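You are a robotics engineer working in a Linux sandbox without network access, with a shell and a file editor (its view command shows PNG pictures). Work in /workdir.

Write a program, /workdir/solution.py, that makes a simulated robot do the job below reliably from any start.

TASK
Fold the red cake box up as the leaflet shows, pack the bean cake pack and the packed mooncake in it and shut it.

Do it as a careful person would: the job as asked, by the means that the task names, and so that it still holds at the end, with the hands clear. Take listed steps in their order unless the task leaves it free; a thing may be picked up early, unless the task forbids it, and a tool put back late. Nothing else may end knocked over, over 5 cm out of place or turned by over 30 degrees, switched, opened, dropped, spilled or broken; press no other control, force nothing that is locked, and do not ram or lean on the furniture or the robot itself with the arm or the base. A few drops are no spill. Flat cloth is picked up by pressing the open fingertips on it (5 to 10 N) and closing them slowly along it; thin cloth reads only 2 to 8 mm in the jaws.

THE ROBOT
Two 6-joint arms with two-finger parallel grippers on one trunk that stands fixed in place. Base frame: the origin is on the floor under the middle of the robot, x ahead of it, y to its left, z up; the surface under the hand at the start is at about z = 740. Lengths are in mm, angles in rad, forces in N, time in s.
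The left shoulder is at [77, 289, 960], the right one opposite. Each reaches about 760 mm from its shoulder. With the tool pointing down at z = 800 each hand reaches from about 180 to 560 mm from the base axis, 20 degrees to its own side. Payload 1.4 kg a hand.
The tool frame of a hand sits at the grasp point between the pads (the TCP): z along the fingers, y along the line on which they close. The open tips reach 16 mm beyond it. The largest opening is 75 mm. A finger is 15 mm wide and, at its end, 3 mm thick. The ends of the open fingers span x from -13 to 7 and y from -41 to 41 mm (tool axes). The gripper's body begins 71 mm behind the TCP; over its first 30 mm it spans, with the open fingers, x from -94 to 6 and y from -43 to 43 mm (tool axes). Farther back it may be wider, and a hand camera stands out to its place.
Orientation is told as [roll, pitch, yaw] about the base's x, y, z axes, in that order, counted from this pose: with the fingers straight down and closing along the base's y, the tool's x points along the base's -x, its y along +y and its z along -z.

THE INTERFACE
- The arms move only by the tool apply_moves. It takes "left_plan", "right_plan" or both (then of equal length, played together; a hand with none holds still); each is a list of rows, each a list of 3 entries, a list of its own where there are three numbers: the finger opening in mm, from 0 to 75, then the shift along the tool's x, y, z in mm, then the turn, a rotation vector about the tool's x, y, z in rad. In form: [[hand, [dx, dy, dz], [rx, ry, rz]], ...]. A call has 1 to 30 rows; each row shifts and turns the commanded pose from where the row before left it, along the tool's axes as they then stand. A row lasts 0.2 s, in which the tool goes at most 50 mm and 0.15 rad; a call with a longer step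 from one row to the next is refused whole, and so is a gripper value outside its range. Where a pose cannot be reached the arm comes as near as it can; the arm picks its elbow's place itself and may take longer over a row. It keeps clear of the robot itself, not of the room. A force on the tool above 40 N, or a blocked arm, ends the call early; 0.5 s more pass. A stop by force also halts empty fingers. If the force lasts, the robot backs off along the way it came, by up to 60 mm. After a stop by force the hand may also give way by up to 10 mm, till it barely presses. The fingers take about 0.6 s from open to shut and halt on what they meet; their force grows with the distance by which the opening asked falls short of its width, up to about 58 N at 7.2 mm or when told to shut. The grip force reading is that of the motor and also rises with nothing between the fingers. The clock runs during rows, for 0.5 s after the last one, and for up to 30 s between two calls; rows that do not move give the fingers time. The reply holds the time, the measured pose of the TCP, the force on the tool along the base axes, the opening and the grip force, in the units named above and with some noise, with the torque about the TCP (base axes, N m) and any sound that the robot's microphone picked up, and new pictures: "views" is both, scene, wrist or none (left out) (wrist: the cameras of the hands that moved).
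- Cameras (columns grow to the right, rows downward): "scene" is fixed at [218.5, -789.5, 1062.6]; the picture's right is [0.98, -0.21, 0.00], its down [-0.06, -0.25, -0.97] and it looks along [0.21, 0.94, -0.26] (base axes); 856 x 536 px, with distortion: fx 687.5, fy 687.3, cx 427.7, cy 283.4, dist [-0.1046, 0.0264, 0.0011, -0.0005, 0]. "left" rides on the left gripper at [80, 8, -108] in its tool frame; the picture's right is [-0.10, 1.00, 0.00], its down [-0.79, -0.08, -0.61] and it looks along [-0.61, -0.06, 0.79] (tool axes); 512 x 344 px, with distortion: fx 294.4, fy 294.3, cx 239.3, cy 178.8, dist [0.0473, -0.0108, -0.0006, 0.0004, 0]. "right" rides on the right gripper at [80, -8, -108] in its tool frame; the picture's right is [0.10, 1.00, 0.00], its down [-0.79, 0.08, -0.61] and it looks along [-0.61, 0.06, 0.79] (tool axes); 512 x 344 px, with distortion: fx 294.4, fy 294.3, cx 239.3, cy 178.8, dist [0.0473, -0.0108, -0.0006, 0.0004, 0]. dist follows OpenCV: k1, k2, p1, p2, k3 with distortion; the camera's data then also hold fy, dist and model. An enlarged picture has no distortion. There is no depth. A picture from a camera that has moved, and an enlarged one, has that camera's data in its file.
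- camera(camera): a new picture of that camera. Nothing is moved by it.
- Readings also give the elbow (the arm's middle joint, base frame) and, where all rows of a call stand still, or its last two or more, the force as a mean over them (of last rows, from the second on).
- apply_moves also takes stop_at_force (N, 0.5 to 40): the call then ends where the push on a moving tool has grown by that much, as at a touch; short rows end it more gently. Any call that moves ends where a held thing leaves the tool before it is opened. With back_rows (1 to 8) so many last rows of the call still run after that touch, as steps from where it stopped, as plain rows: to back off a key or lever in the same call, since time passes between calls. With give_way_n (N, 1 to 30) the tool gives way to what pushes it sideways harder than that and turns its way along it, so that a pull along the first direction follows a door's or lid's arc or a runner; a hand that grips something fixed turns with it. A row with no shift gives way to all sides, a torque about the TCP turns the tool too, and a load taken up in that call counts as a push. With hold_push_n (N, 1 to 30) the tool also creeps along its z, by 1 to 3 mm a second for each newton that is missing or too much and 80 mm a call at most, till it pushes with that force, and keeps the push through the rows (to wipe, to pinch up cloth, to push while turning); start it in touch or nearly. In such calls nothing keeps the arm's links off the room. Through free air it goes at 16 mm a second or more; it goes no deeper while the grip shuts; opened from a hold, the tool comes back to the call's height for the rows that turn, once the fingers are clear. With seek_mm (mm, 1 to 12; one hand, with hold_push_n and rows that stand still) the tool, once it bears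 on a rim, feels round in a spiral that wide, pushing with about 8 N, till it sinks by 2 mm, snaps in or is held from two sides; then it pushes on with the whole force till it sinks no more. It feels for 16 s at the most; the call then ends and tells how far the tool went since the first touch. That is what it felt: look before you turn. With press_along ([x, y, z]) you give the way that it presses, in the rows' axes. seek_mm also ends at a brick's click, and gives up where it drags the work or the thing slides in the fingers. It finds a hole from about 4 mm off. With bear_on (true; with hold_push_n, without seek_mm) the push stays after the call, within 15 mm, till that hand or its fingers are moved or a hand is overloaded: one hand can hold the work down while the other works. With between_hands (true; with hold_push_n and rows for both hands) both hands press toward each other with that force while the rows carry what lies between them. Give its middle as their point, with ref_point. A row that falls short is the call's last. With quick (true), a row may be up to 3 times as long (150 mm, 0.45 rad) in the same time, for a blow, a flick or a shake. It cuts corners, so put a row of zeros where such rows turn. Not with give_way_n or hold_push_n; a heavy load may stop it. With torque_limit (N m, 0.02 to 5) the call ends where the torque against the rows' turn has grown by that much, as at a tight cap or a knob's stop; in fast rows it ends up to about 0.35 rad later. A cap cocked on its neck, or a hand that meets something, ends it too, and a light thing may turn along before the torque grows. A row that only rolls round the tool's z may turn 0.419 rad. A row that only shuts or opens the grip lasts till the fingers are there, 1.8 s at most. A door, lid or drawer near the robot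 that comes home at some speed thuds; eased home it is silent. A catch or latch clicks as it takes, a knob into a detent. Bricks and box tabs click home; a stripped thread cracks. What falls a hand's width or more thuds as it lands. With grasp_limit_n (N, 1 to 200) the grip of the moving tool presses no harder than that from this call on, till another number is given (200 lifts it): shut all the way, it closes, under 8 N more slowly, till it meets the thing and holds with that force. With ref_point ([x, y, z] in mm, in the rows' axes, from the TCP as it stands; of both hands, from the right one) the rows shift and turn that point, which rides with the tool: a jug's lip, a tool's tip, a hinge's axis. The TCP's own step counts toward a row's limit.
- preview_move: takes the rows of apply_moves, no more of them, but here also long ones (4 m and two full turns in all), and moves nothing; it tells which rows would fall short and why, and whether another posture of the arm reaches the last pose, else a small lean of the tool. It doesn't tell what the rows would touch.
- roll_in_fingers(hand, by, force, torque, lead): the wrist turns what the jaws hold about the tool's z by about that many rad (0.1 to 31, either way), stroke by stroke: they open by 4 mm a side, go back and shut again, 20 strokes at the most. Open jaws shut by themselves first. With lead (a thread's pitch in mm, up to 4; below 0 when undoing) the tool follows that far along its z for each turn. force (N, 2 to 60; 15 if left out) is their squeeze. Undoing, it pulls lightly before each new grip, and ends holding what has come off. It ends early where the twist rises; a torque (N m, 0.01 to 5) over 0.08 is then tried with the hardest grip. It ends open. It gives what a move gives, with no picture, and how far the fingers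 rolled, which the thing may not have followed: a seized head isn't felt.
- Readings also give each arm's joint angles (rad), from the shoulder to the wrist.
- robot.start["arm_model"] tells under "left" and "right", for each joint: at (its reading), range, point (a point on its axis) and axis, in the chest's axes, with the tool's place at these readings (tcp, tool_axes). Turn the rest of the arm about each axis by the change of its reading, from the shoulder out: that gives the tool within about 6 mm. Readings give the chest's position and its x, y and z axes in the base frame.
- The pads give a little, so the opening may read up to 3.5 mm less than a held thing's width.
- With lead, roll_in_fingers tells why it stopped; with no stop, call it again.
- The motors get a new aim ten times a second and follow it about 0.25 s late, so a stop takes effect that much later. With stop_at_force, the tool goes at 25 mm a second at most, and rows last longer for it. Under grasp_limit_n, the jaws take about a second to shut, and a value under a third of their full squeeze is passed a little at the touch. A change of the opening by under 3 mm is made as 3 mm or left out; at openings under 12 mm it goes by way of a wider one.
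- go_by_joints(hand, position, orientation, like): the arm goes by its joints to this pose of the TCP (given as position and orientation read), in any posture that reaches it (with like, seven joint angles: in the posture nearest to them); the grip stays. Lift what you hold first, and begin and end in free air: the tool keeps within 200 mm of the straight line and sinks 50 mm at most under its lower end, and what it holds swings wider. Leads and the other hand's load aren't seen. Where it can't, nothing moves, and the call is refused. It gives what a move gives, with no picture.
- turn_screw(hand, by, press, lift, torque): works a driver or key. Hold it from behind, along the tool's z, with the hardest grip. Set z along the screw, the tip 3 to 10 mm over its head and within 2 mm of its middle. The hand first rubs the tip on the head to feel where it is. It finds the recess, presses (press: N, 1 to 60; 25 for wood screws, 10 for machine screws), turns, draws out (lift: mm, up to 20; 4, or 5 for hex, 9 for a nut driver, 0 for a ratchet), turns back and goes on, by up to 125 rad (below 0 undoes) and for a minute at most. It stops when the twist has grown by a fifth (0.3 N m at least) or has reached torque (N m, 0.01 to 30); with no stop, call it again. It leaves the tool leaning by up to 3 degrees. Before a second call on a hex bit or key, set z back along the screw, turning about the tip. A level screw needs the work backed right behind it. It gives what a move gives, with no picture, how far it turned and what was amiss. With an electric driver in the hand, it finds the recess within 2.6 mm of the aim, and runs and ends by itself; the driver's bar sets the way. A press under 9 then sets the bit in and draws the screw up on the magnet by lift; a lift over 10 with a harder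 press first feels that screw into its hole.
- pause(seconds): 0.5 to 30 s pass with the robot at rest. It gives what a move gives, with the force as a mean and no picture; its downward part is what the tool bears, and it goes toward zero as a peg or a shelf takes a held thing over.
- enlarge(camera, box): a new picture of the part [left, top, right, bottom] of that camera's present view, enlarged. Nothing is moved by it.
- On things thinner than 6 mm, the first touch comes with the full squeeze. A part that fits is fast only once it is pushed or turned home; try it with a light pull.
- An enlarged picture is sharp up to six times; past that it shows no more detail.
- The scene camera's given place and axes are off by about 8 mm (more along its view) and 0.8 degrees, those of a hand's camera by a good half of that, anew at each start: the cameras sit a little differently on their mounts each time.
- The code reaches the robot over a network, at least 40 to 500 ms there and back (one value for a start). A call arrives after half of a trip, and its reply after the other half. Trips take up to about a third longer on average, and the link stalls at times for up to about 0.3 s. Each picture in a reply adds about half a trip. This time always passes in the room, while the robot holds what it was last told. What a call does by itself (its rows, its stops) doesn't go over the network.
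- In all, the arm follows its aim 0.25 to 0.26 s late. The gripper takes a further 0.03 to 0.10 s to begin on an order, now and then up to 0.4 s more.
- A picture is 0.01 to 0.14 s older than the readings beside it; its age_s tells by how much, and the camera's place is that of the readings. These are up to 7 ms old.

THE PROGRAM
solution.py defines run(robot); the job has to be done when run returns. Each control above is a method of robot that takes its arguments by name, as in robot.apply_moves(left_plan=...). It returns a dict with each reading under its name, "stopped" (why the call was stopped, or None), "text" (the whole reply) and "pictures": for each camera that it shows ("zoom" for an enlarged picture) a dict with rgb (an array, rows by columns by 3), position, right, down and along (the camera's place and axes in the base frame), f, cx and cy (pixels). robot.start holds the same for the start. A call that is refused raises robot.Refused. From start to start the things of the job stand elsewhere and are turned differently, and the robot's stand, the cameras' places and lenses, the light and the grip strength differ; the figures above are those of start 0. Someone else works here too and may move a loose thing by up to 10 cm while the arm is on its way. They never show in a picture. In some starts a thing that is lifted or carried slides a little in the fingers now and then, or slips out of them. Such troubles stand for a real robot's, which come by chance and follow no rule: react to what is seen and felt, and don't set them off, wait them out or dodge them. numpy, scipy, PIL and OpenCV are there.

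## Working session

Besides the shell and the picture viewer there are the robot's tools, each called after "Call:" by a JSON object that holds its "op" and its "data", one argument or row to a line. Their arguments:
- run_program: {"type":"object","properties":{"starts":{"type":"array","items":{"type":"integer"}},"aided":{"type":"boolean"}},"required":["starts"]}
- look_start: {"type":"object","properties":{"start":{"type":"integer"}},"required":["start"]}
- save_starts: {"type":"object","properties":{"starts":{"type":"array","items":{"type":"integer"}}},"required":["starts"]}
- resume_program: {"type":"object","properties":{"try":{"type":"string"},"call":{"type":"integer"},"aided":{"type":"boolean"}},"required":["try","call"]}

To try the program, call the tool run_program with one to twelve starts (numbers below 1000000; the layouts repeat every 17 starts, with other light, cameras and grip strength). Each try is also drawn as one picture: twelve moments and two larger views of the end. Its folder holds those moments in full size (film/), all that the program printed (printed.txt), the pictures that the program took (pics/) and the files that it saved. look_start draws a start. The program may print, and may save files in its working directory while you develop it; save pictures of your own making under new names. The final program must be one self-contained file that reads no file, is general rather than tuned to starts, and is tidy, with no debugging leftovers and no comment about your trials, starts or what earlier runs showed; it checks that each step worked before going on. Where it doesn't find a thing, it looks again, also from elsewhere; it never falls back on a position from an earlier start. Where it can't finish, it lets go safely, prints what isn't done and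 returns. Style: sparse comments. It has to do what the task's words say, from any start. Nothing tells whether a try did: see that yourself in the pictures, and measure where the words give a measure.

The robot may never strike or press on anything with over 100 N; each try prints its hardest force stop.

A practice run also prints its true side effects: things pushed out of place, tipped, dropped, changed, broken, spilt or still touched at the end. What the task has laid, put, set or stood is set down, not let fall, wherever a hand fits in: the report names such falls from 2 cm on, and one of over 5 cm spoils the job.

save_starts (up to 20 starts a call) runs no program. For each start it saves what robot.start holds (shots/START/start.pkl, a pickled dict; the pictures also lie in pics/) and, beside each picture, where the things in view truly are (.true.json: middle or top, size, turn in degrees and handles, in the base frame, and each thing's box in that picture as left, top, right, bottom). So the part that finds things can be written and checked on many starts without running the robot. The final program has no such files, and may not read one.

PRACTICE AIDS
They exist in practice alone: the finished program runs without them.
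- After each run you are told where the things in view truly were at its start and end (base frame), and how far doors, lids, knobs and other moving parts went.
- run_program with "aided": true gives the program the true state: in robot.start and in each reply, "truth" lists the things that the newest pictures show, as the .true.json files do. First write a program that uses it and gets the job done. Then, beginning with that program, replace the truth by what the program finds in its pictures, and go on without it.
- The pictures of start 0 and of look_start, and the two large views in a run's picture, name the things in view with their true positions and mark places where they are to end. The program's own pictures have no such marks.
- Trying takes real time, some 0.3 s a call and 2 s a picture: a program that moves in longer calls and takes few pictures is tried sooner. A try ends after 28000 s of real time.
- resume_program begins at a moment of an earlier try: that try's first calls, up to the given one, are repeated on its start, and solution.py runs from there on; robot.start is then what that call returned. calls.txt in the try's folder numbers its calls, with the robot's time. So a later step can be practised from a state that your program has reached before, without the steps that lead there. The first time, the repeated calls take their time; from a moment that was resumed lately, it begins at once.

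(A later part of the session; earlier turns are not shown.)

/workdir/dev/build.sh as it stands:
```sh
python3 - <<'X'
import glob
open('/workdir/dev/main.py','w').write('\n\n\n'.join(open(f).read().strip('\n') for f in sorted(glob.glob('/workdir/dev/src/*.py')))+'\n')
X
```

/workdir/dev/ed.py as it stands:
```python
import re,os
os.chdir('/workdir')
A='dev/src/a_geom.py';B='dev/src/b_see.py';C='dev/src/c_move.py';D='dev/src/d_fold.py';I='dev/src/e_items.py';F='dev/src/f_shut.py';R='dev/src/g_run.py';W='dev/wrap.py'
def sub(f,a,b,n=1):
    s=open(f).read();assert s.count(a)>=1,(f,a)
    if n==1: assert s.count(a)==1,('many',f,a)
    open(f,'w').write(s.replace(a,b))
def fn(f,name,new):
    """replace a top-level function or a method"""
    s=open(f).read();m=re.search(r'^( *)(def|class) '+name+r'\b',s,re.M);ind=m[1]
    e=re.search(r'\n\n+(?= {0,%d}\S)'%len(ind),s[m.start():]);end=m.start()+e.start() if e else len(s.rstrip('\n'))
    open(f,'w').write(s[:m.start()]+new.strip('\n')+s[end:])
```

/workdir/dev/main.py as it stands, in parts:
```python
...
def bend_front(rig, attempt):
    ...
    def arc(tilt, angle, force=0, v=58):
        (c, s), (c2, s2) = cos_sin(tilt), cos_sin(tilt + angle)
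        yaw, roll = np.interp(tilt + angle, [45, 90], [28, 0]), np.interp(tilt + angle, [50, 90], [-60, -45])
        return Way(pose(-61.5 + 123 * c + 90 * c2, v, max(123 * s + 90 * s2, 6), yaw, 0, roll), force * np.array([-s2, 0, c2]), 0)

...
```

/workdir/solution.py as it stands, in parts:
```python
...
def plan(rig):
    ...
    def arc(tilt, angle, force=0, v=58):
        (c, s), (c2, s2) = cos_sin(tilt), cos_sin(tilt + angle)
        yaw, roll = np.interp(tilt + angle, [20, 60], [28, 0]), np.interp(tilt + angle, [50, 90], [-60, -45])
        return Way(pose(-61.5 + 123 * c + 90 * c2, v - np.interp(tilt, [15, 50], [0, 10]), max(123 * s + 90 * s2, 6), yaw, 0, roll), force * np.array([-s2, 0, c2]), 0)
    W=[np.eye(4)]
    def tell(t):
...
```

Call:
{"op": "resume_program", "data": {
  "try": "123_start150",
  "call": 153,
  "aided": true
}}

```text
start 150: the program ran to its end; ended at 263 s after 27 calls; force stops 0; side effects: none; picture: runs/126_start150/film.png
truly, at the start (base frame, mm): red cake box middle [288.0, 208.0, 741.0], turned -67.0 degrees; bean cake pack middle [301.0, -202.0, 750.0], turned 52.0 degrees; red cake box inside top [291.0, 210.0, 743.0], turned -67.0 degrees; packed mooncake middle [252.0, -75.0, 751.0], turned 11.0 degrees; red cake box right front ear middle [244.0, 68.0, 741.0], turned to -0.0 degrees (shut 90.0, open 0.0); red cake box right inner wall middle [364.0, 27.0, 741.0], turned to 0.0 degrees (shut 90.0, open 0.0); red cake box right wall top middle [349.0, 60.0, 741.0], turned to 0.0 degrees (shut 90.0, open 0.0); red cake box right outer wall middle [335.0, 95.0, 741.0], turned to 0.0 degrees (shut 90.0, open 0.0); red cake box back wall middle [376.0, 245.0, 741.0], turned to -0.0 degrees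 (shut 90.0, open 0.0); red cake box left back ear middle [331.0, 348.0, 741.0], turned to 0.0 degrees (shut 90.0, open 0.0); red cake box left outer wall middle [241.0, 321.0, 741.0], turned to 0.0 degrees (shut 90.0, open 0.0); red cake box left wall top middle [226.0, 355.0, 741.0], turned to 0.0 degrees (shut 90.0, open 0.0); red cake box lid middle [463.0, 281.0, 741.0], turned to -0.0 degrees (shut 90.0, open 0.0); red cake box left lid wing middle [424.0, 376.0, 741.0], turned to 0.0 degrees (shut 90.0, open 0.0); red cake box front wall middle [200.0, 171.0, 741.0], turned to 0.0 degrees (shut 90.0, open 0.0); red cake box right back ear middle [418.0, 141.0, 741.0], turned to 0.0 degrees (shut 90.0, open 0.0)
truly, at the end (base frame, mm): red cake box middle [374.0, 118.0, 741.0], turned -95.0 degrees; bean cake pack middle [394.0, -258.0, 750.0], turned -1.0 degrees; red cake box inside top [378.0, 117.0, 743.0], turned -95.0 degrees; packed mooncake middle [497.0, -289.0, 751.0], turned -90.0 degrees; red cake box front wall middle [282.0, 125.0, 755.0], turned to 23.2 degrees (shut 90.0, open 0.0); red cake box right front ear middle [273.0, 13.0, 755.0], turned to 1.2 degrees (shut 90.0, open 0.0); red cake box left back ear middle [475.0, 222.0, 751.0], turned to -1.3 degrees (shut 90.0, open 0.0); red cake box left lid wing middle [565.0, 202.0, 786.0], turned to 27.9 degrees (shut 90.0, open 0.0); red cake box left inner wall middle [390.0, 314.0, 742.0], turned to -0.0 degrees (shut 90.0, open 0.0); red cake box left wall top middle [387.0, 277.0, 742.0], turned to 0.2 degrees (shut 90.0, open 0.0); red cake box right outer wall middle [364.0, -4.0, 742.0], turned to 0.4 degrees (shut 90.0, open 0.0); red cake box left outer wall middle [384.0, 240.0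, 742.0], turned to 0.2 degrees (shut 90.0, open 0.0); red cake box right wall top middle [360.0, -42.0, 742.0], turned to 0.2 degrees (shut 90.0, open 0.0); red cake box left front ear middle [292.0, 237.0, 754.0], turned to 0.0 degrees (shut 90.0, open 0.0); red cake box right inner wall middle [357.0, -78.0, 742.0], turned to 0.0 degrees (shut 90.0, open 0.0); red cake box back wall middle [467.0, 110.0, 752.0], turned to 18.5 degrees (shut 90.0, open 0.0)
truly, parts that move: red cake box right front ear turns from 90 (shut) to 0 (open) degrees: -0 at the start, -0 to 1.4 on the way, 1.2 at the end; red cake box right inner wall turns from 90 (shut) to 0 (open) degrees: 0 at the start, 0 to 0 on the way, 0 at the end; red cake box right wall top turns from 90 (shut) to 0 (open) degrees: 0 at the start, 0 to 0.2 on the way, 0.2 at the end; red cake box right outer wall turns from 90 (shut) to 0 (open) degrees: 0 at the start, 0 to 2.2 on the way, 0.4 at the end; red cake box back wall turns from 90 (shut) to 0 (open) degrees: -0 at the start, -0 to 36.3 on the way, 18.5 at the end; red cake box left back ear turns from 90 (shut) to 0 (open) degrees: 0 at the start, -1.3 to 8.8 on the way, -1.3 at the end; red cake box left outer wall turns from 90 (shut) to 0 (open) degrees: 0 at the start, 0 to 0.2 on the way, 0.2 at the end; red cake box left wall top turns from 90 (shut) to 0 (open) degrees: 0 at the start, 0 to 0.2 on the way, 0.2 at the end
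calls 180 t 263.0 real 49
```

```bash
cd /workdir; cut -c1-220 runs/126_start150/log.txt
```

```text
157 held 164 [374.0, 125.0, 742.0] -92.0 0 front:-0 back:18 lid:-1 left wing:25 left back ear:0 l[158.  70.   3.] F[-4. -4.  2.] r[-101.  -36.    6.] F[  1.   1. -15.]
160 up10.0 1 [373.0, 125.0, 758.0] -92.0 15 front:15 back:27 lid:-2 left wing:30 left back ear:9 l[128.  64.  65.] F[ 1. -0.  4.] r[-100.  -36.    6.] F[  1.   1. -15.]
162 up20.0 1 [370.0, 121.0, 770.0] -94.0 27 front:27 back:28 lid:-5 left wing:36 left back ear:1 l[103.  61. 107.] F[ 2. -0.  2.] r[-99. -36.   6.] F[  1.   2. -16.]
164 up30.0 2 [363.0, 120.0, 782.0] -94.0 40 front:40 back:20 lid:-12 left wing:42 left back ear:1 l[ 85.  60. 137.] F[-4. -1.  2.] r[-98. -36.   7.] F[  1.   2. -17.]
166 up40.0 3 [355.0, 120.0, 792.0] -94.0 52 front:51 back:14 lid:-17 left wing:47 left back ear:1 l[ 63.  60. 160.] F[-5. -4.  1.] r[-98. -37.   8.] F[  1.   2. -17.]
168 up50.0 5 [346.0, 120.0, 798.0] -95.0 61 front:60 back:14 lid:-28 left wing:56 left back ear:1 l[ 36.  62. 175.] F[-5. -4.  2.] r[-98. -37.   8.] F[  1.   3. -18.]
170 up60.0 2 [342.0, 121.0, 798.0] -95.0 66 front:66 back:36 lid:-8 left wing:28 left back ear:1 l[ -7.  55. 189.] F[-2. -1.  1.] r[-98. -38.   6.] F[  0.   1. -14.]
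172 down50.0 9 [358.0, 120.0, 788.0] -95.0 48 front:48 back:35 lid:-8 left wing:28 left back ear:1 l[ 56.  48. 176.] F[4. 2. 1.] r[-98. -37.   6.] F[  1.   1. -15.]
174 down40.0 14 [364.0, 119.0, 781.0] -95.0 40 front:40 back:34 lid:-8 left wing:29 left back ear:1 l[ 84.  52. 152.] F[ 2.  1. -1.] r[-98. -37.   6.] F[  0.   1. -14.]
176 down30.0 18 [368.0, 119.0, 776.0] -95.0 34 front:34 back:32 lid:-8 left wing:30 left back ear:1 l[109.  55. 126.] F[ 1.  1. -2.] r[-98. -37.   6.] F[ -0.   1. -15.]
178 down20.0 23 [373.0, 118.0, 767.0] -95.0 25 front:24 back:25 lid:-9 left wing:30 left back ear:1 l[128.  57.  95.] F[ 1.  1. -1.] r[-98. -38.   6.] F[  0.   2. -14.]
180 end 32 [374.0, 118.0, 741.0] -95.0 0 front:23 back:18 left wing:28 left back ear:-1 l[150. 168.   6.] F[ 4.  2. -2.] r[-98. -36.  69.] F[-0.  0.  1.]
```

```bash
cd /workdir; python3 - <<'EOF'
exec(open('dev/ed.py').read())
sub(D,"""        yaw, roll = np.interp(tilt + angle, [45, 90], [28, 0]), np.interp(tilt + angle, [50, 90], [-60, -45])
""","""        yaw, roll = np.interp(tilt + angle, [20, 60], [28, 0]), np.interp(tilt + angle, [50, 90], [-60, -45])
        v -= np.interp(tilt, [15, 50], [0, 10])
""")
EOF
grep -E "bend_outer>look|nudge_back|tilt_front|lock_side>look" runs/122_start141/log.txt | cut -c1-190; grep -hE "raise_front>see" runs/122_*/log.txt | cut -c1-150 | head -24
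```

```text
237 bend_outer>look lr  366/438 [409 119   0] d[13 -2 -1] front:90 back:60 lfe:-33~3 lbe:-10(-7) lwin:28 rfe:93~3 rbe:88(85) rout:42 rinn:26~3(10) 2s
243 set_walls>nudge_back>look lr  356/430 [409 119   0] d[13 -2 -1] front:90 back:84 lid:3 lfe:-33~2 lbe:-10(-7) lwin:28 rfe:93~2 rbe:88(85) rout:42? rinn:26~3(10) 1s
249 set_walls>nudge_back>look lr  352/435 [409 119   0] d[13 -2 -1] front:90 back:85 lid:3 lfe:-33~2 lbe:-9 lwin:28 rfe:94 rbe:88(85) rout:42? rtop:3~3? rinn:26~2(10) 1s
253 set_walls>tilt_front>look lr  353/433 [410 117   0] d[14 -4 -1] front:88 back:85 lid:3 lfe:-34~2 lbe:-9 lwin:28 rfe:94 rbe:88(85) rout:42? rtop:3~3? rinn:26~2(10) 0s
259 set_walls>nudge_back>look lr  369/453 [410 117   0] d[14 -4 -1] front:88 back:85 lid:3 lfe:-34 lbe:-9 lwin:28 rfe:95 rbe:88(85) rout:42? rtop:3~3? rinn:25~2(10) 1s
265 set_walls>nudge_back>look lr  370/449 [410 117   0] d[14 -4 -1] front:88 back:85 lid:3 lfe:-34 lbe:-9 lwin:28 rfe:95 rbe:88(85) rout:41? rtop:4~2? rinn:25~2(10) 2s
271 set_walls>nudge_back>look lr  373/451 [409 117   0] d[13 -4 -1] front:88 back:85 lfe:-35 lbe:-9 lwin:28 rfe:95 rbe:89(85) rout:41? rtop:4~2? rinn:24~2(10) 1s
294 lock_side>look lr  320/395 [412 117  -0] d[14 -3 -1] front:88 back:88 lfe:-35 lbe:-9 lwin:28 rfe:90 rbe:90? rout:90 rtop:92 rinn:87 1s
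360 lock_side>look lr  307/398 [413 115  -0] d[12 -4 -0] front:90 back:89 lfe:90 lbe:90? lwin:-6? lout:90 ltop:92 linn:87 rfe:90 rbe:90 rout:90 rtop:92 rinn:87 0s
185 raise_front>see_raised>look lr  460/604 [458 138  -1] d[-5  5  1] tilt6 T6 front:87 back:9(16) lid:-4? lfe:-24 lbe:10(5) lwin:25? rfe:-25 40s
188 raise_front>see_raised>look lr  424/560 [425 137  -5] d[ 8 -1  0] tilt7 T7 front:84 back:9(16) lid:-3? lfe:-23 lwin:24? rfe:-22 35s
246 raise_front>see_raised>look lr  408/470 [393 136 -18] d[-13  -0  -1] front:57 back:22? lbe:2 lwin:27? 9s
268 raise_front>see_raised>look lr  419/487 [386 132  -7] d[-14  -2  -0] front:89 back:21? lfe:-35 lbe:2 lwin:27? rfe:-35 9s
137 raise_front>see_raised>look lr  465/533 [410 135 -21] d[13 -3 -1] front:55 back:19? lwin:26? 11s
168 raise_front>see_raised>look lr  470/574 [388 137  -7] d[13 -3 -1] front:87 back:20? lfe:-37 lwin:26? rfe:-36 21s
174 raise_front>see_raised>look lr  419/502 [372 141  -4] d[-6 -1 -0] front:85 back:17? lfe:-21 lbe:1(4) lwin:26? rfe:-22 18s
155 raise_front>see_raised>look lr  544/593 [415 101  -2] d[ -1 -11  -1] tilt15 T16 front:86 back:17 lfe:-34 lwin:25? rfe:-34 31s
163 raise_front>see_raised>look lr  490/527 [375 136  -3] d[-2 -1 -1] tilt16 T17 front:86 back:18 lfe:-33 lwin:26? rfe:-33 36s
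180 raise_front>see_raised>look lr  436/506 [399 137 -16] d[-15   4   1] front:57 back:13? lid:-3? lbe:1 lwin:25? 40s
202 raise_front>see_raised>look lr  458/565 [383 135  -2] d[-16   2   1] tilt7 T7 front:88 back:14(17) lid:-4? lfe:-36 lbe:1 lwin:25? rfe:-37 24s
143 raise_front>see_raised>look lr  375/445 [380 106  -5] d[-2  8  0] front:82 back:18? lfe:-12 lwin:25? rfe:-12 21s
158 raise_front>see_raised>look lr  454/543 [380 105  -5] d[-2  7  0] tilt2 front:90 back:17? lfe:-37(-34) lwin:26 rfe:-36 45s
140 raise_front>see_raised>look lr  452/524 [368 108  -2] d[-12   0   1] front:87 back:17? lfe:-30 lbe:1(4) lwin:26 rfe:-31 15s
177 raise_front>see_raised>look lr  455/564 [373 134  -4] d[-17  -7  -2] front:83 back:17? lfe:-12 lwin:25? rfe:-12 47s
192 raise_front>see_raised>look lr  530/607 [374 134  -4] d[-16  -7  -2] front:89 back:18? lfe:-37 lwin:25 rfe:-37 34s
```

```bash
cd /workdir; sh dev/build.sh; cp dev/main.py solution.py; cp solution.py dev/solution_127.py; rm -rf dev/src_127; cp -r dev/src dev/src_127; python3 -m pyflakes solution.py 2>/dev/null; python3 -c "import solution"; grep -nE "open\(|pickle|truth|wrap" solution.py
```

```text
(no output)
```

Call:
{"op": "run_program", "data": {
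  "starts": [153,154,155,156,157,158,159,161,166,167,168,169]
}}

```text
start 153: the program ran to its end; ended at 1060 s after 473 calls; force stops 0; side effects: none; picture: runs/127_start153/film.png
truly, at the start (base frame, mm): red cake box middle [356.0, 134.0, 741.0], turned -89.0 degrees; bean cake pack middle [360.0, -225.0, 750.0], turned 109.0 degrees; red cake box inside top [360.0, 134.0, 743.0], turned -89.0 degrees; packed mooncake middle [267.0, -178.0, 751.0], turned 124.0 degrees; red cake box front wall middle [261.0, 132.0, 741.0], turned to 0.0 degrees (shut 90.0, open 0.0); red cake box right front ear middle [264.0, 19.0, 741.0], turned to -0.0 degrees (shut 90.0, open 0.0); red cake box right outer wall middle [359.0, 11.0, 741.0], turned to 0.0 degrees (shut 90.0, open 0.0); red cake box left front ear middle [260.0, 244.0, 741.0], turned to -0.0 degrees (shut 90.0, open 0.0); red cake box right wall top middle [360.0, -26.0, 741.0], turned to 0.0 degrees (shut 90.0, open 0.0); red cake box left outer wall middle [354.0, 256.0, 741.0], turned to 0.0 degrees (shut 90.0, open 0.0); red cake box right inner wall middle [360.0, -63.0, 741.0], turned to 0.0 degrees (shut 90.0, open 0.0); red cake box back wall middle [452.0, 136.0, 741.0], turned to -0.0 degrees (shut 90.0, open 0.0); yellow t-shirt middle [477.0, -556.0, 766.0], its own corners (two of the hem, then the upper outer ends) [[495.0, -564.0, 741.0], [461.0, -505.0, 741.0], [439.0, -469.0, 745.0], [543.0, -629.0, 741.0]], the middle of its top edge [477.0, -441.0, 741.0], 24% lying open; red cake box right back ear middle [453.0, 23.0, 741.0], turned to 0.0 degrees (shut 90.0, open 0.0); red cake box left wall top middle [353.0, 294.0, 741.0], turned to 0.0 degrees (shut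 90.0, open 0.0); red cake box left back ear middle [448.0, 248.0, 741.0], turned to 0.0 degrees (shut 90.0, open 0.0)
truly, at the end (base frame, mm): red cake box left wall top middle [407.0, 148.0, 809.0], turned to 93.1 degrees (shut 90.0, open 0.0); red cake box right wall top middle [402.0, -22.0, 809.0], turned to 92.8 degrees (shut 90.0, open 0.0); red cake box left outer wall middle [407.0, 151.0, 776.0], turned to 89.6 degrees (shut 90.0, open 0.0); red cake box left lid wing middle [407.0, 140.0, 782.0], turned to 90.6 degrees (shut 90.0, open 0.0); red cake box right outer wall middle [402.0, -26.0, 776.0], turned to 89.6 degrees (shut 90.0, open 0.0); red cake box right lid wing middle [403.0, -14.0, 782.0], turned to 90.4 degrees (shut 90.0, open 0.0); red cake box left inner wall middle [406.0, 144.0, 776.0], turned to 86.3 degrees (shut 90.0, open 0.0); red cake box right inner wall middle [403.0, -19.0, 776.0], turned to 86.5 degrees (shut 90.0, open 0.0); red cake box lid middle [405.0, 63.0, 807.0], turned to 91.1 degrees (shut 90.0, open 0.0); red cake box front wall middle [343.0, 64.0, 775.0], turned to 89.2 degrees (shut 90.0, open 0.0); red cake box tuck flap middle [346.0, 64.0, 774.0], turned to 88.5 degrees (shut 90.0, open 0.0); red cake box back wall middle [465.0, 61.0, 776.0], turned to 91.1 degrees (shut 90.0, open 0.0)
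truly, parts that move: red cake box front wall turns from 90 (shut) to 0 (open) degrees: 0 at the start, 0 to 149 on the way, 89.2 at the end; red cake box right front ear turns from 90 (shut) to 0 (open) degrees: -0 at the start, -34.4 to 172 on the way, 89.5 at the end; red cake box right outer wall turns from 90 (shut) to 0 (open) degrees: 0 at the start, 0 to 90.5 on the way, 89.6 at the end; red cake box left front ear turns from 90 (shut) to 0 (open) degrees: -0 at the start, -34.4 to 169.8 on the way, 89.5 at the end; red cake box right wall top turns from 90 (shut) to 0 (open) degrees: 0 at the start, 0 to 98.3 on the way, 92.8 at the end; red cake box left outer wall turns from 90 (shut) to 0 (open) degrees: 0 at the start, 0 to 90.4 on the way, 89.6 at the end; red cake box right inner wall turns from 90 (shut) to 0 (open) degrees: 0 at the start, 0 to 111.7 on the way, 86.5 at the end; red cake box back wall turns from 90 (shut) to 0 (open) degrees: -0 at the start, -0 to 152.9 on the way, 91.1 at the end
packing the bean cake pack: the bean cake pack is out of sight
The box is folded, packed and shut.

start 154: the program ran to its end; ended at 922 s after 435 calls; force stops 0; side effects: none; picture: runs/127_start154/film.png
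truly, at the start (base frame, mm): red cake box middle [379.0, 122.0, 741.0], turned -80.0 degrees; bean cake pack middle [292.0, -196.0, 750.0], turned 46.0 degrees; red cake box inside top [383.0, 123.0, 743.0], turned -80.0 degrees; packed mooncake middle [425.0, -250.0, 751.0], turned -151.0 degrees; red cake box front wall middle [286.0, 106.0, 741.0], turned to 0.0 degrees (shut 90.0, open 0.0); red cake box right front ear middle [305.0, -5.0, 741.0], turned to -0.0 degrees (shut 90.0, open 0.0); red cake box left front ear middle [268.0, 217.0, 741.0], turned to -0.0 degrees (shut 90.0, open 0.0); red cake box right outer wall middle [400.0, 1.0, 741.0], turned to 0.0 degrees (shut 90.0, open 0.0); red cake box right inner wall middle [412.0, -72.0, 741.0], turned to 0.0 degrees (shut 90.0, open 0.0); red cake box right wall top middle [406.0, -36.0, 741.0], turned to 0.0 degrees (shut 90.0, open 0.0); red cake box left outer wall middle [359.0, 243.0, 741.0], turned to 0.0 degrees (shut 90.0, open 0.0); red cake box back wall middle [474.0, 138.0, 741.0], turned to -0.0 degrees (shut 90.0, open 0.0); red cake box left wall top middle [353.0, 280.0, 741.0], turned to 0.0 degrees (shut 90.0, open 0.0); red cake box right back ear middle [491.0, 27.0, 741.0], turned to 0.0 degrees (shut 90.0, open 0.0); red cake box left inner wall middle [347.0, 316.0, 741.0], turned to 0.0 degrees (shut 90.0, open 0.0); red cake box left back ear middle [453.0, 249.0, 741.0], turned to 0.0 degrees (shut 90.0, open 0.0)
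truly, at the end (base frame, mm): red cake box right wall top middle [410.0, -12.0, 809.0], turned to 91.5 degrees (shut 90.0, open 0.0); red cake box left wall top middle [407.0, 159.0, 809.0], turned to 93.0 degrees (shut 90.0, open 0.0); red cake box right outer wall middle [410.0, -15.0, 776.0], turned to 89.6 degrees (shut 90.0, open 0.0); red cake box right lid wing middle [411.0, -4.0, 782.0], turned to 89.3 degrees (shut 90.0, open 0.0); red cake box left outer wall middle [407.0, 162.0, 776.0], turned to 89.6 degrees (shut 90.0, open 0.0); red cake box left lid wing middle [408.0, 151.0, 782.0], turned to 89.5 degrees (shut 90.0, open 0.0); red cake box right inner wall middle [410.0, -8.0, 776.0], turned to 87.9 degrees (shut 90.0, open 0.0); red cake box left inner wall middle [407.0, 155.0, 776.0], turned to 86.4 degrees (shut 90.0, open 0.0); red cake box lid middle [409.0, 74.0, 807.0], turned to 91.1 degrees (shut 90.0, open 0.0); red cake box front wall middle [347.0, 72.0, 775.0], turned to 89.2 degrees (shut 90.0, open 0.0); red cake box tuck flap middle [350.0, 72.0, 774.0], turned to 88.5 degrees (shut 90.0, open 0.0); red cake box back wall middle [469.0, 75.0, 776.0], turned to 91.1 degrees (shut 90.0, open 0.0)
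truly, parts that move: red cake box front wall turns from 90 (shut) to 0 (open) degrees: 0 at the start, 0 to 150.4 on the way, 89.2 at the end; red cake box right front ear turns from 90 (shut) to 0 (open) degrees: -0 at the start, -39.5 to 172 on the way, 89.5 at the end; red cake box left front ear turns from 90 (shut) to 0 (open) degrees: -0 at the start, -39.5 to 170.1 on the way, 89.5 at the end; red cake box right outer wall turns from 90 (shut) to 0 (open) degrees: 0 at the start, 0 to 90.5 on the way, 89.6 at the end; red cake box right inner wall turns from 90 (shut) to 0 (open) degrees: 0 at the start, 0 to 115 on the way, 87.9 at the end; red cake box right wall top turns from 90 (shut) to 0 (open) degrees: 0 at the start, 0 to 98.2 on the way, 91.5 at the end; red cake box left outer wall turns from 90 (shut) to 0 (open) degrees: 0 at the start, 0 to 90.4 on the way, 89.6 at the end; red cake box back wall turns from 90 (shut) to 0 (open) degrees: -0 at the start, -0 to 150.8 on the way, 91.1 at the end
The box is folded, packed and shut.

start 155: the program ran to its end; ended at 965 s after 452 calls; force stops 0; side effects: none; picture: runs/127_start155/film.png
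truly, at the start (base frame, mm): red cake box middle [383.0, 148.0, 741.0], turned -70.0 degrees; bean cake pack middle [421.0, -172.0, 750.0], turned -59.0 degrees; red cake box inside top [387.0, 149.0, 743.0], turned -70.0 degrees; packed mooncake middle [596.0, -10.0, 751.0], turned 10.0 degrees; red cake box left outer wall middle [341.0, 263.0, 741.0], turned to 0.0 degrees (shut 90.0, open 0.0); red cake box left front ear middle [256.0, 221.0, 741.0], turned to -0.0 degrees (shut 90.0, open 0.0); red cake box front wall middle [294.0, 115.0, 741.0], turned to 0.0 degrees (shut 90.0, open 0.0); red cake box left wall top middle [328.0, 298.0, 741.0], turned to 0.0 degrees (shut 90.0, open 0.0); red cake box left back ear middle [432.0, 286.0, 741.0], turned to 0.0 degrees (shut 90.0, open 0.0); red cake box left inner wall middle [315.0, 333.0, 741.0], turned to 0.0 degrees (shut 90.0, open 0.0); red cake box back wall middle [473.0, 181.0, 741.0], turned to -0.0 degrees (shut 90.0, open 0.0); red cake box right front ear middle [333.0, 10.0, 741.0], turned to -0.0 degrees (shut 90.0, open 0.0); red cake box right outer wall middle [425.0, 33.0, 741.0], turned to 0.0 degrees (shut 90.0, open 0.0); red cake box right back ear middle [510.0, 75.0, 741.0], turned to 0.0 degrees (shut 90.0, open 0.0); yellow t-shirt middle [527.0, -456.0, 766.0], its own corners (two of the hem, then the upper outer ends) [[545.0, -464.0, 741.0], [511.0, -405.0, 741.0], [489.0, -369.0, 745.0], [593.0, -529.0, 741.0]], the middle of its top edge [527.0, -341.0, 741.0], 24% lying open; red cake box left lid wing middle [526.0, 310.0, 741.0], turned to 0.0 degrees (shut 90.0, open 0.0)
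truly, at the end (base frame, mm): red cake box right wall top middle [391.0, -25.0, 809.0], turned to 92.8 degrees (shut 90.0, open 0.0); red cake box left wall top middle [392.0, 145.0, 809.0], turned to 92.9 degrees (shut 90.0, open 0.0); red cake box right outer wall middle [391.0, -29.0, 776.0], turned to 89.6 degrees (shut 90.0, open 0.0); red cake box right lid wing middle [392.0, -17.0, 782.0], turned to 90.5 degrees (shut 90.0, open 0.0); red cake box left outer wall middle [392.0, 148.0, 776.0], turned to 89.6 degrees (shut 90.0, open 0.0); red cake box left lid wing middle [393.0, 137.0, 782.0], turned to 89.5 degrees (shut 90.0, open 0.0); red cake box right inner wall middle [391.0, -21.0, 776.0], turned to 86.6 degrees (shut 90.0, open 0.0); red cake box left inner wall middle [392.0, 141.0, 776.0], turned to 86.4 degrees (shut 90.0, open 0.0); red cake box lid middle [392.0, 60.0, 807.0], turned to 91.1 degrees (shut 90.0, open 0.0); red cake box front wall middle [330.0, 60.0, 775.0], turned to 89.2 degrees (shut 90.0, open 0.0); red cake box tuck flap middle [333.0, 60.0, 774.0], turned to 88.5 degrees (shut 90.0, open 0.0); red cake box back wall middle [452.0, 60.0, 776.0], turned to 91.1 degrees (shut 90.0, open 0.0); yellow t-shirt middle [527.0, -456.0, 766.0], its own corners (two of the hem, then the upper outer ends) [[545.0, -464.0, 741.0], [511.0, -405.0, 741.0], [489.0, -369.0, 745.0], [593.0, -529.0, 741.0]], the middle of its top edge [527.0, -341.0, 741.0], 24% lying open
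truly, parts that move: red cake box left outer wall turns from 90 (shut) to 0 (open) degrees: 0 at the start, 0 to 90.4 on the way, 89.6 at the end; red cake box left front ear turns from 90 (shut) to 0 (open) degrees: -0 at the start, -37 to 171.6 on the way, 89.5 at the end; red cake box front wall turns from 90 (shut) to 0 (open) degrees: 0 at the start, 0 to 149.7 on the way, 89.2 at the end; red cake box left wall top turns from 90 (shut) to 0 (open) degrees: 0 at the start, 0 to 98.6 on the way, 92.9 at the end; red cake box left back ear turns from 90 (shut) to 0 (open) degrees: 0 at the start, -40 to 172 on the way, 89.6 at the end; red cake box left inner wall turns from 90 (shut) to 0 (open) degrees: 0 at the start, 0 to 113.9 on the way, 86.4 at the end; red cake box back wall turns from 90 (shut) to 0 (open) degrees: -0 at the start, -0 to 151.9 on the way, 91.1 at the end; red cake box right front ear turns from 90 (shut) to 0 (open) degrees: -0 at the start, -37 to 172 on the way, 89.5 at the end
The box is folded, packed and shut.

start 156: the program ran to its end; ended at 948 s after 436 calls; force stops 0; side effects: none; picture: runs/127_start156/film.png
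truly, at the start (base frame, mm): red cake box middle [412.0, 86.0, 741.0], turned -84.0 degrees; bean cake pack middle [474.0, -263.0, 750.0], turned -105.0 degrees; red cake box inside top [416.0, 86.0, 743.0], turned -84.0 degrees; packed mooncake middle [382.0, -238.0, 751.0], turned -31.0 degrees; red cake box front wall middle [317.0, 76.0, 741.0], turned to 0.0 degrees (shut 90.0, open 0.0); red cake box left front ear middle [306.0, 188.0, 741.0], turned to -0.0 degrees (shut 90.0, open 0.0); red cake box right front ear middle [330.0, -36.0, 741.0], turned to -0.0 degrees (shut 90.0, open 0.0); red cake box left outer wall middle [399.0, 207.0, 741.0], turned to 0.0 degrees (shut 90.0, open 0.0); red cake box right outer wall middle [424.0, -36.0, 741.0], turned to 0.0 degrees (shut 90.0, open 0.0); red cake box left wall top middle [395.0, 245.0, 741.0], turned to 0.0 degrees (shut 90.0, open 0.0); red cake box back wall middle [507.0, 96.0, 741.0], turned to -0.0 degrees (shut 90.0, open 0.0); red cake box right wall top middle [428.0, -73.0, 741.0], turned to 0.0 degrees (shut 90.0, open 0.0); red cake box left inner wall middle [391.0, 281.0, 741.0], turned to 0.0 degrees (shut 90.0, open 0.0); red cake box left back ear middle [494.0, 207.0, 741.0], turned to 0.0 degrees (shut 90.0, open 0.0); red cake box right back ear middle [517.0, -17.0, 741.0], turned to 0.0 degrees (shut 90.0, open 0.0); red cake box right inner wall middle [432.0, -110.0, 741.0], turned to 0.0 degrees (shut 90.0, open 0.0)
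truly, at the end (base frame, mm): red cake box right wall top middle [391.0, -19.0, 810.0], turned to 88.2 degrees (shut 90.0, open 0.0); red cake box left wall top middle [392.0, 152.0, 809.0], turned to 93.5 degrees (shut 90.0, open 0.0); red cake box left outer wall middle [392.0, 155.0, 776.0], turned to 89.6 degrees (shut 90.0, open 0.0); red cake box right outer wall middle [391.0, -22.0, 776.0], turned to 89.6 degrees (shut 90.0, open 0.0); red cake box left lid wing middle [393.0, 144.0, 782.0], turned to 90.1 degrees (shut 90.0, open 0.0); red cake box right lid wing middle [391.0, -10.0, 782.0], turned to 90.1 degrees (shut 90.0, open 0.0); red cake box right inner wall middle [391.0, -15.0, 776.0], turned to 91.2 degrees (shut 90.0, open 0.0); red cake box left inner wall middle [392.0, 148.0, 776.0], turned to 85.8 degrees (shut 90.0, open 0.0); red cake box lid middle [392.0, 67.0, 807.0], turned to 91.1 degrees (shut 90.0, open 0.0); red cake box front wall middle [330.0, 67.0, 775.0], turned to 89.2 degrees (shut 90.0, open 0.0); red cake box tuck flap middle [333.0, 67.0, 774.0], turned to 88.6 degrees (shut 90.0, open 0.0); red cake box back wall middle [452.0, 66.0, 776.0], turned to 91.1 degrees (shut 90.0, open 0.0)
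truly, parts that move: red cake box front wall turns from 90 (shut) to 0 (open) degrees: 0 at the start, 0 to 150.4 on the way, 89.2 at the end; red cake box left front ear turns from 90 (shut) to 0 (open) degrees: -0 at the start, -39.3 to 170.7 on the way, 89.5 at the end; red cake box right front ear turns from 90 (shut) to 0 (open) degrees: -0 at the start, -39.3 to 172 on the way, 89.5 at the end; red cake box left outer wall turns from 90 (shut) to 0 (open) degrees: 0 at the start, 0 to 90.4 on the way, 89.6 at the end; red cake box right outer wall turns from 90 (shut) to 0 (open) degrees: 0 at the start, 0 to 90.5 on the way, 89.6 at the end; red cake box left wall top turns from 90 (shut) to 0 (open) degrees: 0 at the start, 0 to 98.4 on the way, 93.5 at the end; red cake box back wall turns from 90 (shut) to 0 (open) degrees: -0 at the start, -0 to 149.8 on the way, 91.1 at the end; red cake box right wall top turns from 90 (shut) to 0 (open) degrees: 0 at the start, 0 to 99.5 on the way, 88.2 at the end
The box is folded, packed and shut.

start 157: the program ran to its end; ended at 1145 s after 477 calls; force stops 0; side effects: none; picture: runs/127_start157/film.png
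truly, at the start (base frame, mm): red cake box middle [336.0, 132.0, 741.0], turned -71.0 degrees; bean cake pack middle [290.0, -262.0, 750.0], turned 28.0 degrees; red cake box inside top [339.0, 133.0, 743.0], turned -71.0 degrees; packed mooncake middle [319.0, -171.0, 751.0], turned 93.0 degrees; red cake box front wall middle [246.0, 101.0, 741.0], turned to 0.0 degrees (shut 90.0, open 0.0); red cake box back wall middle [426.0, 163.0, 741.0], turned to -0.0 degrees (shut 90.0, open 0.0); red cake box right outer wall middle [375.0, 16.0, 741.0], turned to 0.0 degrees (shut 90.0, open 0.0); red cake box right front ear middle [283.0, -5.0, 741.0], turned to -0.0 degrees (shut 90.0, open 0.0); red cake box left outer wall middle [296.0, 248.0, 741.0], turned to 0.0 degrees (shut 90.0, open 0.0); red cake box left front ear middle [210.0, 208.0, 741.0], turned to -0.0 degrees (shut 90.0, open 0.0); red cake box right wall top middle [388.0, -19.0, 741.0], turned to 0.0 degrees (shut 90.0, open 0.0); red cake box right back ear middle [461.0, 56.0, 741.0], turned to 0.0 degrees (shut 90.0, open 0.0); red cake box left wall top middle [283.0, 283.0, 741.0], turned to 0.0 degrees (shut 90.0, open 0.0); red cake box left back ear middle [388.0, 269.0, 741.0], turned to 0.0 degrees (shut 90.0, open 0.0); red cake box right inner wall middle [400.0, -54.0, 741.0], turned to 0.0 degrees (shut 90.0, open 0.0); red cake box left inner wall middle [271.0, 318.0, 741.0], turned to 0.0 degrees (shut 90.0, open 0.0)
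truly, at the end (base frame, mm): red cake box middle [427.0, 64.0, 741.0], turned -93.0 degrees; red cake box right wall top middle [423.0, -21.0, 809.0], turned to 91.6 degrees (shut 90.0, open 0.0); red cake box left wall top middle [432.0, 149.0, 809.0], turned to 93.7 degrees (shut 90.0, open 0.0); red cake box right outer wall middle [422.0, -24.0, 776.0], turned to 89.6 degrees (shut 90.0, open 0.0); red cake box right lid wing middle [424.0, -12.0, 782.0], turned to 91.2 degrees (shut 90.0, open 0.0); red cake box right inner wall middle [423.0, -17.0, 776.0], turned to 87.8 degrees (shut 90.0, open 0.0); red cake box left outer wall middle [432.0, 153.0, 776.0], turned to 89.6 degrees (shut 90.0, open 0.0); red cake box left lid wing middle [432.0, 141.0, 782.0], turned to 90.4 degrees (shut 90.0, open 0.0); red cake box left inner wall middle [432.0, 145.0, 776.0], turned to 85.7 degrees (shut 90.0, open 0.0); red cake box lid middle [428.0, 64.0, 807.0], turned to 91.1 degrees (shut 90.0, open 0.0); red cake box front wall middle [366.0, 68.0, 775.0], turned to 89.2 degrees (shut 90.0, open 0.0); red cake box tuck flap middle [369.0, 67.0, 774.0], turned to 88.5 degrees (shut 90.0, open 0.0); red cake box back wall middle [488.0, 61.0, 776.0], turned to 91.1 degrees (shut 90.0, open 0.0)
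truly, parts that move: red cake box front wall turns from 90 (shut) to 0 (open) degrees: 0 at the start, 0 to 156.6 on the way, 89.2 at the end; red cake box back wall turns from 90 (shut) to 0 (open) degrees: -0 at the start, -0 to 154.1 on the way, 91.1 at the end; red cake box right outer wall turns from 90 (shut) to 0 (open) degrees: 0 at the start, 0 to 90.5 on the way, 89.6 at the end; red cake box right front ear turns from 90 (shut) to 0 (open) degrees: -0 at the start, -60.7 to 172 on the way, 89.5 at the end; red cake box left outer wall turns from 90 (shut) to 0 (open) degrees: 0 at the start, 0 to 90.4 on the way, 89.6 at the end; red cake box left front ear turns from 90 (shut) to 0 (open) degrees: -0 at the start, -60.7 to 168.9 on the way, 89.5 at the end; red cake box right wall top turns from 90 (shut) to 0 (open) degrees: 0 at the start, 0 to 98.1 on the way, 91.6 at the end; red cake box right back ear turns from 90 (shut) to 0 (open) degrees: 0 at the start, -47 to 172 on the way, 89.6 at the end
The box is folded, packed and shut.

start 158: the program ran to its end; ended at 883 s after 426 calls; force stops 0; side effects: none; picture: runs/127_start158/film.png
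truly, at the start (base frame, mm): red cake box middle [271.0, 136.0, 741.0], turned -88.0 degrees; bean cake pack middle [502.0, -81.0, 750.0], turned 90.0 degrees; red cake box inside top [275.0, 136.0, 743.0], turned -88.0 degrees; packed mooncake middle [364.0, -229.0, 751.0], turned 138.0 degrees; yellow t-shirt middle [427.0, -506.0, 766.0], its own corners (two of the hem, then the upper outer ends) [[445.0, -514.0, 741.0], [411.0, -456.0, 741.0], [389.0, -419.0, 745.0], [493.0, -579.0, 741.0]], the middle of its top edge [426.0, -391.0, 741.0], 24% lying open; red cake box back wall middle [367.0, 138.0, 741.0], turned to -0.0 degrees (shut 90.0, open 0.0); red cake box left outer wall middle [268.0, 258.0, 741.0], turned to 0.0 degrees (shut 90.0, open 0.0); red cake box front wall middle [176.0, 133.0, 741.0], turned to 0.0 degrees (shut 90.0, open 0.0); red cake box left back ear middle [362.0, 251.0, 741.0], turned to 0.0 degrees (shut 90.0, open 0.0); red cake box right outer wall middle [275.0, 13.0, 741.0], turned to 0.0 degrees (shut 90.0, open 0.0); red cake box right back ear middle [368.0, 26.0, 741.0], turned to 0.0 degrees (shut 90.0, open 0.0); red cake box left wall top middle [267.0, 295.0, 741.0], turned to 0.0 degrees (shut 90.0, open 0.0); red cake box left front ear middle [174.0, 245.0, 741.0], turned to -0.0 degrees (shut 90.0, open 0.0); red cake box right front ear middle [180.0, 20.0, 741.0], turned to -0.0 degrees (shut 90.0, open 0.0); red cake box lid middle [460.0, 141.0, 741.0], turned to -0.0 degrees (shut 90.0, open 0.0); red cake box right wall top middle [276.0, -24.0, 741.0], turned to 0.0 degrees (shut 90.0, open 0.0)
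truly, at the end (base frame, mm): red cake box right wall top middle [391.0, -18.0, 809.0], turned to 92.2 degrees (shut 90.0, open 0.0); red cake box left wall top middle [392.0, 153.0, 809.0], turned to 92.9 degrees (shut 90.0, open 0.0); red cake box right outer wall middle [391.0, -21.0, 776.0], turned to 89.6 degrees (shut 90.0, open 0.0); red cake box right lid wing middle [392.0, -9.0, 782.0], turned to 90.5 degrees (shut 90.0, open 0.0); red cake box left outer wall middle [392.0, 156.0, 776.0], turned to 89.6 degrees (shut 90.0, open 0.0); red cake box left lid wing middle [393.0, 144.0, 782.0], turned to 90.3 degrees (shut 90.0, open 0.0); red cake box right inner wall middle [391.0, -14.0, 776.0], turned to 87.2 degrees (shut 90.0, open 0.0); red cake box left inner wall middle [392.0, 149.0, 776.0], turned to 86.5 degrees (shut 90.0, open 0.0); red cake box lid middle [392.0, 68.0, 807.0], turned to 91.1 degrees (shut 90.0, open 0.0); red cake box front wall middle [330.0, 68.0, 775.0], turned to 89.2 degrees (shut 90.0, open 0.0); red cake box tuck flap middle [333.0, 68.0, 774.0], turned to 88.5 degrees (shut 90.0, open 0.0); red cake box back wall middle [453.0, 67.0, 776.0], turned to 91.1 degrees (shut 90.0, open 0.0); yellow t-shirt middle [427.0, -506.0, 766.0], its own corners (two of the hem, then the upper outer ends) [[445.0, -514.0, 741.0], [411.0, -456.0, 741.0], [389.0, -419.0, 745.0], [493.0, -579.0, 741.0]], the middle of its top edge [426.0, -391.0, 741.0], 24% lying open
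truly, parts that move: red cake box back wall turns from 90 (shut) to 0 (open) degrees: -0 at the start, -0 to 150.9 on the way, 91.1 at the end; red cake box left outer wall turns from 90 (shut) to 0 (open) degrees: 0 at the start, 0 to 90.4 on the way, 89.6 at the end; red cake box front wall turns from 90 (shut) to 0 (open) degrees: 0 at the start, 0 to 159 on the way, 89.2 at the end; red cake box left back ear turns from 90 (shut) to 0 (open) degrees: 0 at the start, -35.4 to 172 on the way, 89.6 at the end; red cake box right outer wall turns from 90 (shut) to 0 (open) degrees: 0 at the start, 0 to 90.4 on the way, 89.6 at the end; red cake box right back ear turns from 90 (shut) to 0 (open) degrees: 0 at the start, -35.4 to 172 on the way, 89.6 at the end; red cake box left wall top turns from 90 (shut) to 0 (open) degrees: 0 at the start, 0 to 98.4 on the way, 92.9 at the end; red cake box left front ear turns from 90 (shut) to 0 (open) degrees: -0 at the start, -70.1 to 172 on the way, 89.5 at the end
The box is folded, packed and shut.

start 159: the program ran to its end; ended at 900 s after 458 calls; force stops 0; side effects: none; picture: runs/127_start159/film.png
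truly, at the start (base frame, mm): red cake box middle [318.0, 136.0, 741.0], turned -94.0 degrees; bean cake pack middle [357.0, -264.0, 750.0], turned 72.0 degrees; red cake box inside top [322.0, 136.0, 743.0], turned -94.0 degrees; packed mooncake middle [236.0, -146.0, 751.0], turned -1.0 degrees; red cake box front wall middle [223.0, 143.0, 741.0], turned to 0.0 degrees (shut 90.0, open 0.0); red cake box back wall middle [414.0, 130.0, 741.0], turned to -0.0 degrees (shut 90.0, open 0.0); red cake box left outer wall middle [327.0, 259.0, 741.0], turned to 0.0 degrees (shut 90.0, open 0.0); red cake box right outer wall middle [310.0, 14.0, 741.0], turned to 0.0 degrees (shut 90.0, open 0.0); red cake box right inner wall middle [305.0, -60.0, 741.0], turned to 0.0 degrees (shut 90.0, open 0.0); red cake box left front ear middle [232.0, 255.0, 741.0], turned to -0.0 degrees (shut 90.0, open 0.0); red cake box right front ear middle [217.0, 30.0, 741.0], turned to -0.0 degrees (shut 90.0, open 0.0); red cake box left back ear middle [420.0, 242.0, 741.0], turned to 0.0 degrees (shut 90.0, open 0.0); red cake box right back ear middle [405.0, 18.0, 741.0], turned to 0.0 degrees (shut 90.0, open 0.0); red cake box left wall top middle [329.0, 296.0, 741.0], turned to 0.0 degrees (shut 90.0, open 0.0); red cake box right wall top middle [308.0, -23.0, 741.0], turned to 0.0 degrees (shut 90.0, open 0.0); red cake box left inner wall middle [332.0, 333.0, 741.0], turned to 0.0 degrees (shut 90.0, open 0.0)
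truly, at the end (base frame, mm): red cake box left wall top middle [411.0, 154.0, 809.0], turned to 92.9 degrees (shut 90.0, open 0.0); red cake box right wall top middle [411.0, -16.0, 810.0], turned to 88.0 degrees (shut 90.0, open 0.0); red cake box left outer wall middle [411.0, 157.0, 776.0], turned to 89.6 degrees (shut 90.0, open 0.0); red cake box left lid wing middle [412.0, 146.0, 782.0], turned to 89.1 degrees (shut 90.0, open 0.0); red cake box right outer wall middle [411.0, -20.0, 776.0], turned to 89.6 degrees (shut 90.0, open 0.0); red cake box right lid wing middle [411.0, -9.0, 782.0], turned to 89.1 degrees (shut 90.0, open 0.0); red cake box left inner wall middle [411.0, 150.0, 776.0], turned to 86.5 degrees (shut 90.0, open 0.0); red cake box right inner wall middle [411.0, -13.0, 776.0], turned to 91.4 degrees (shut 90.0, open 0.0); red cake box lid middle [411.0, 69.0, 807.0], turned to 91.1 degrees (shut 90.0, open 0.0); red cake box front wall middle [349.0, 69.0, 775.0], turned to 89.2 degrees (shut 90.0, open 0.0); red cake box tuck flap middle [352.0, 69.0, 774.0], turned to 88.5 degrees (shut 90.0, open 0.0); red cake box back wall middle [472.0, 69.0, 776.0], turned to 91.1 degrees (shut 90.0, open 0.0)
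truly, parts that move: red cake box front wall turns from 90 (shut) to 0 (open) degrees: 0 at the start, 0 to 158.6 on the way, 89.2 at the end; red cake box back wall turns from 90 (shut) to 0 (open) degrees: -0 at the start, -0 to 151 on the way, 91.1 at the end; red cake box left outer wall turns from 90 (shut) to 0 (open) degrees: 0 at the start, 0 to 90.4 on the way, 89.6 at the end; red cake box right outer wall turns from 90 (shut) to 0 (open) degrees: 0 at the start, 0 to 90.5 on the way, 89.6 at the end; red cake box right inner wall turns from 90 (shut) to 0 (open) degrees: 0 at the start, 0 to 106.2 on the way, 91.4 at the end; red cake box left front ear turns from 90 (shut) to 0 (open) degrees: -0 at the start, -67.4 to 170.2 on the way, 89.5 at the end; red cake box right front ear turns from 90 (shut) to 0 (open) degrees: -0 at the start, -67.4 to 172 on the way, 89.5 at the end; red cake box left back ear turns from 90 (shut) to 0 (open) degrees: 0 at the start, -36.1 to 172 on the way, 89.6 at the end
The box is folded, packed and shut.

start 161: the program ran to its end; ended at 1173 s after 493 calls; force stops 0; side effects: none; picture: runs/127_start161/film.png
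truly, at the start (base frame, mm): red cake box middle [222.0, 234.0, 741.0], turned -84.0 degrees; bean cake pack middle [267.0, -43.0, 750.0], turned -3.0 degrees; red cake box inside top [226.0, 235.0, 743.0], turned -84.0 degrees; packed mooncake middle [356.0, 37.0, 751.0], turned 10.0 degrees; yellow t-shirt middle [377.0, -406.0, 766.0], its own corners (two of the hem, then the upper outer ends) [[395.0, -414.0, 741.0], [361.0, -356.0, 741.0], [339.0, -319.0, 745.0], [443.0, -479.0, 741.0]], the middle of its top edge [376.0, -291.0, 741.0], 24% lying open; red cake box left back ear middle [304.0, 356.0, 741.0], turned to 0.0 degrees (shut 90.0, open 0.0); red cake box left wall top middle [205.0, 393.0, 741.0], turned to 0.0 degrees (shut 90.0, open 0.0); red cake box left outer wall middle [209.0, 356.0, 741.0], turned to 0.0 degrees (shut 90.0, open 0.0); red cake box left inner wall middle [201.0, 430.0, 741.0], turned to 0.0 degrees (shut 90.0, open 0.0); red cake box left lid wing middle [400.0, 356.0, 741.0], turned to 0.0 degrees (shut 90.0, open 0.0); red cake box back wall middle [317.0, 244.0, 741.0], turned to -0.0 degrees (shut 90.0, open 0.0); red cake box left front ear middle [116.0, 336.0, 741.0], turned to -0.0 degrees (shut 90.0, open 0.0); red cake box lid middle [410.0, 254.0, 741.0], turned to -0.0 degrees (shut 90.0, open 0.0); red cake box front wall middle [127.0, 224.0, 741.0], turned to 0.0 degrees (shut 90.0, open 0.0); red cake box right back ear middle [327.0, 132.0, 741.0], turned to 0.0 degrees (shut 90.0, open 0.0); red cake box tuck flap middle [500.0, 264.0, 741.0], turned to -0.0 degrees (shut 90.0, open 0.0)
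truly, at the end (base frame, mm): red cake box right wall top middle [412.0, -21.0, 809.0], turned to 93.4 degrees (shut 90.0, open 0.0); red cake box left wall top middle [410.0, 149.0, 809.0], turned to 92.9 degrees (shut 90.0, open 0.0); red cake box right outer wall middle [412.0, -24.0, 776.0], turned to 89.6 degrees (shut 90.0, open 0.0); red cake box right lid wing middle [413.0, -12.0, 782.0], turned to 92.5 degrees (shut 90.0, open 0.0); red cake box left outer wall middle [410.0, 153.0, 776.0], turned to 89.6 degrees (shut 90.0, open 0.0); red cake box left lid wing middle [411.0, 141.0, 782.0], turned to 90.7 degrees (shut 90.0, open 0.0); red cake box right inner wall middle [412.0, -17.0, 776.0], turned to 86.0 degrees (shut 90.0, open 0.0); red cake box left inner wall middle [410.0, 145.0, 776.0], turned to 86.5 degrees (shut 90.0, open 0.0); red cake box lid middle [411.0, 64.0, 807.0], turned to 91.1 degrees (shut 90.0, open 0.0); red cake box front wall middle [349.0, 63.0, 775.0], turned to 89.2 degrees (shut 90.0, open 0.0); red cake box tuck flap middle [352.0, 63.0, 774.0], turned to 88.5 degrees (shut 90.0, open 0.0); red cake box back wall middle [472.0, 65.0, 776.0], turned to 91.1 degrees (shut 90.0, open 0.0); yellow t-shirt middle [377.0, -406.0, 765.0], its own corners (two of the hem, then the upper outer ends) [[395.0, -414.0, 741.0], [361.0, -356.0, 741.0], [339.0, -320.0, 745.0], [443.0, -479.0, 741.0]], the middle of its top edge [377.0, -289.0, 742.0], 24% lying open; box leaflet middle [707.0, 240.0, 873.0], turned -89.0 degrees
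truly, parts that move: red cake box left back ear turns from 90 (shut) to 0 (open) degrees: 0 at the start, -42.4 to 172 on the way, 89.6 at the end; red cake box left wall top turns from 90 (shut) to 0 (open) degrees: 0 at the start, 0 to 98.4 on the way, 92.9 at the end; red cake box left outer wall turns from 90 (shut) to 0 (open) degrees: 0 at the start, 0 to 90.4 on the way, 89.6 at the end; red cake box left inner wall turns from 90 (shut) to 0 (open) degrees: 0 at the start, -0.1 to 119.8 on the way, 86.5 at the end; red cake box left lid wing turns from 90 (shut) to 0 (open) degrees: 0 at the start, -34.1 to 172 on the way, 90.7 at the end; red cake box back wall turns from 90 (shut) to 0 (open) degrees: -0 at the start, -0 to 152.8 on the way, 91.1 at the end; red cake box left front ear turns from 90 (shut) to 0 (open) degrees: -0 at the start, -55.9 to 170.3 on the way, 89.5 at the end; red cake box lid turns from 90 (shut) to 0 (open) degrees: -0 at the start, -16.9 to 91.1 on the way, 91.1 at the end
The box is folded, packed and shut.

start 166: the program ran to its end; ended at 1090 s after 511 calls; force stops 0; side effects: none; picture: runs/127_start166/film.png
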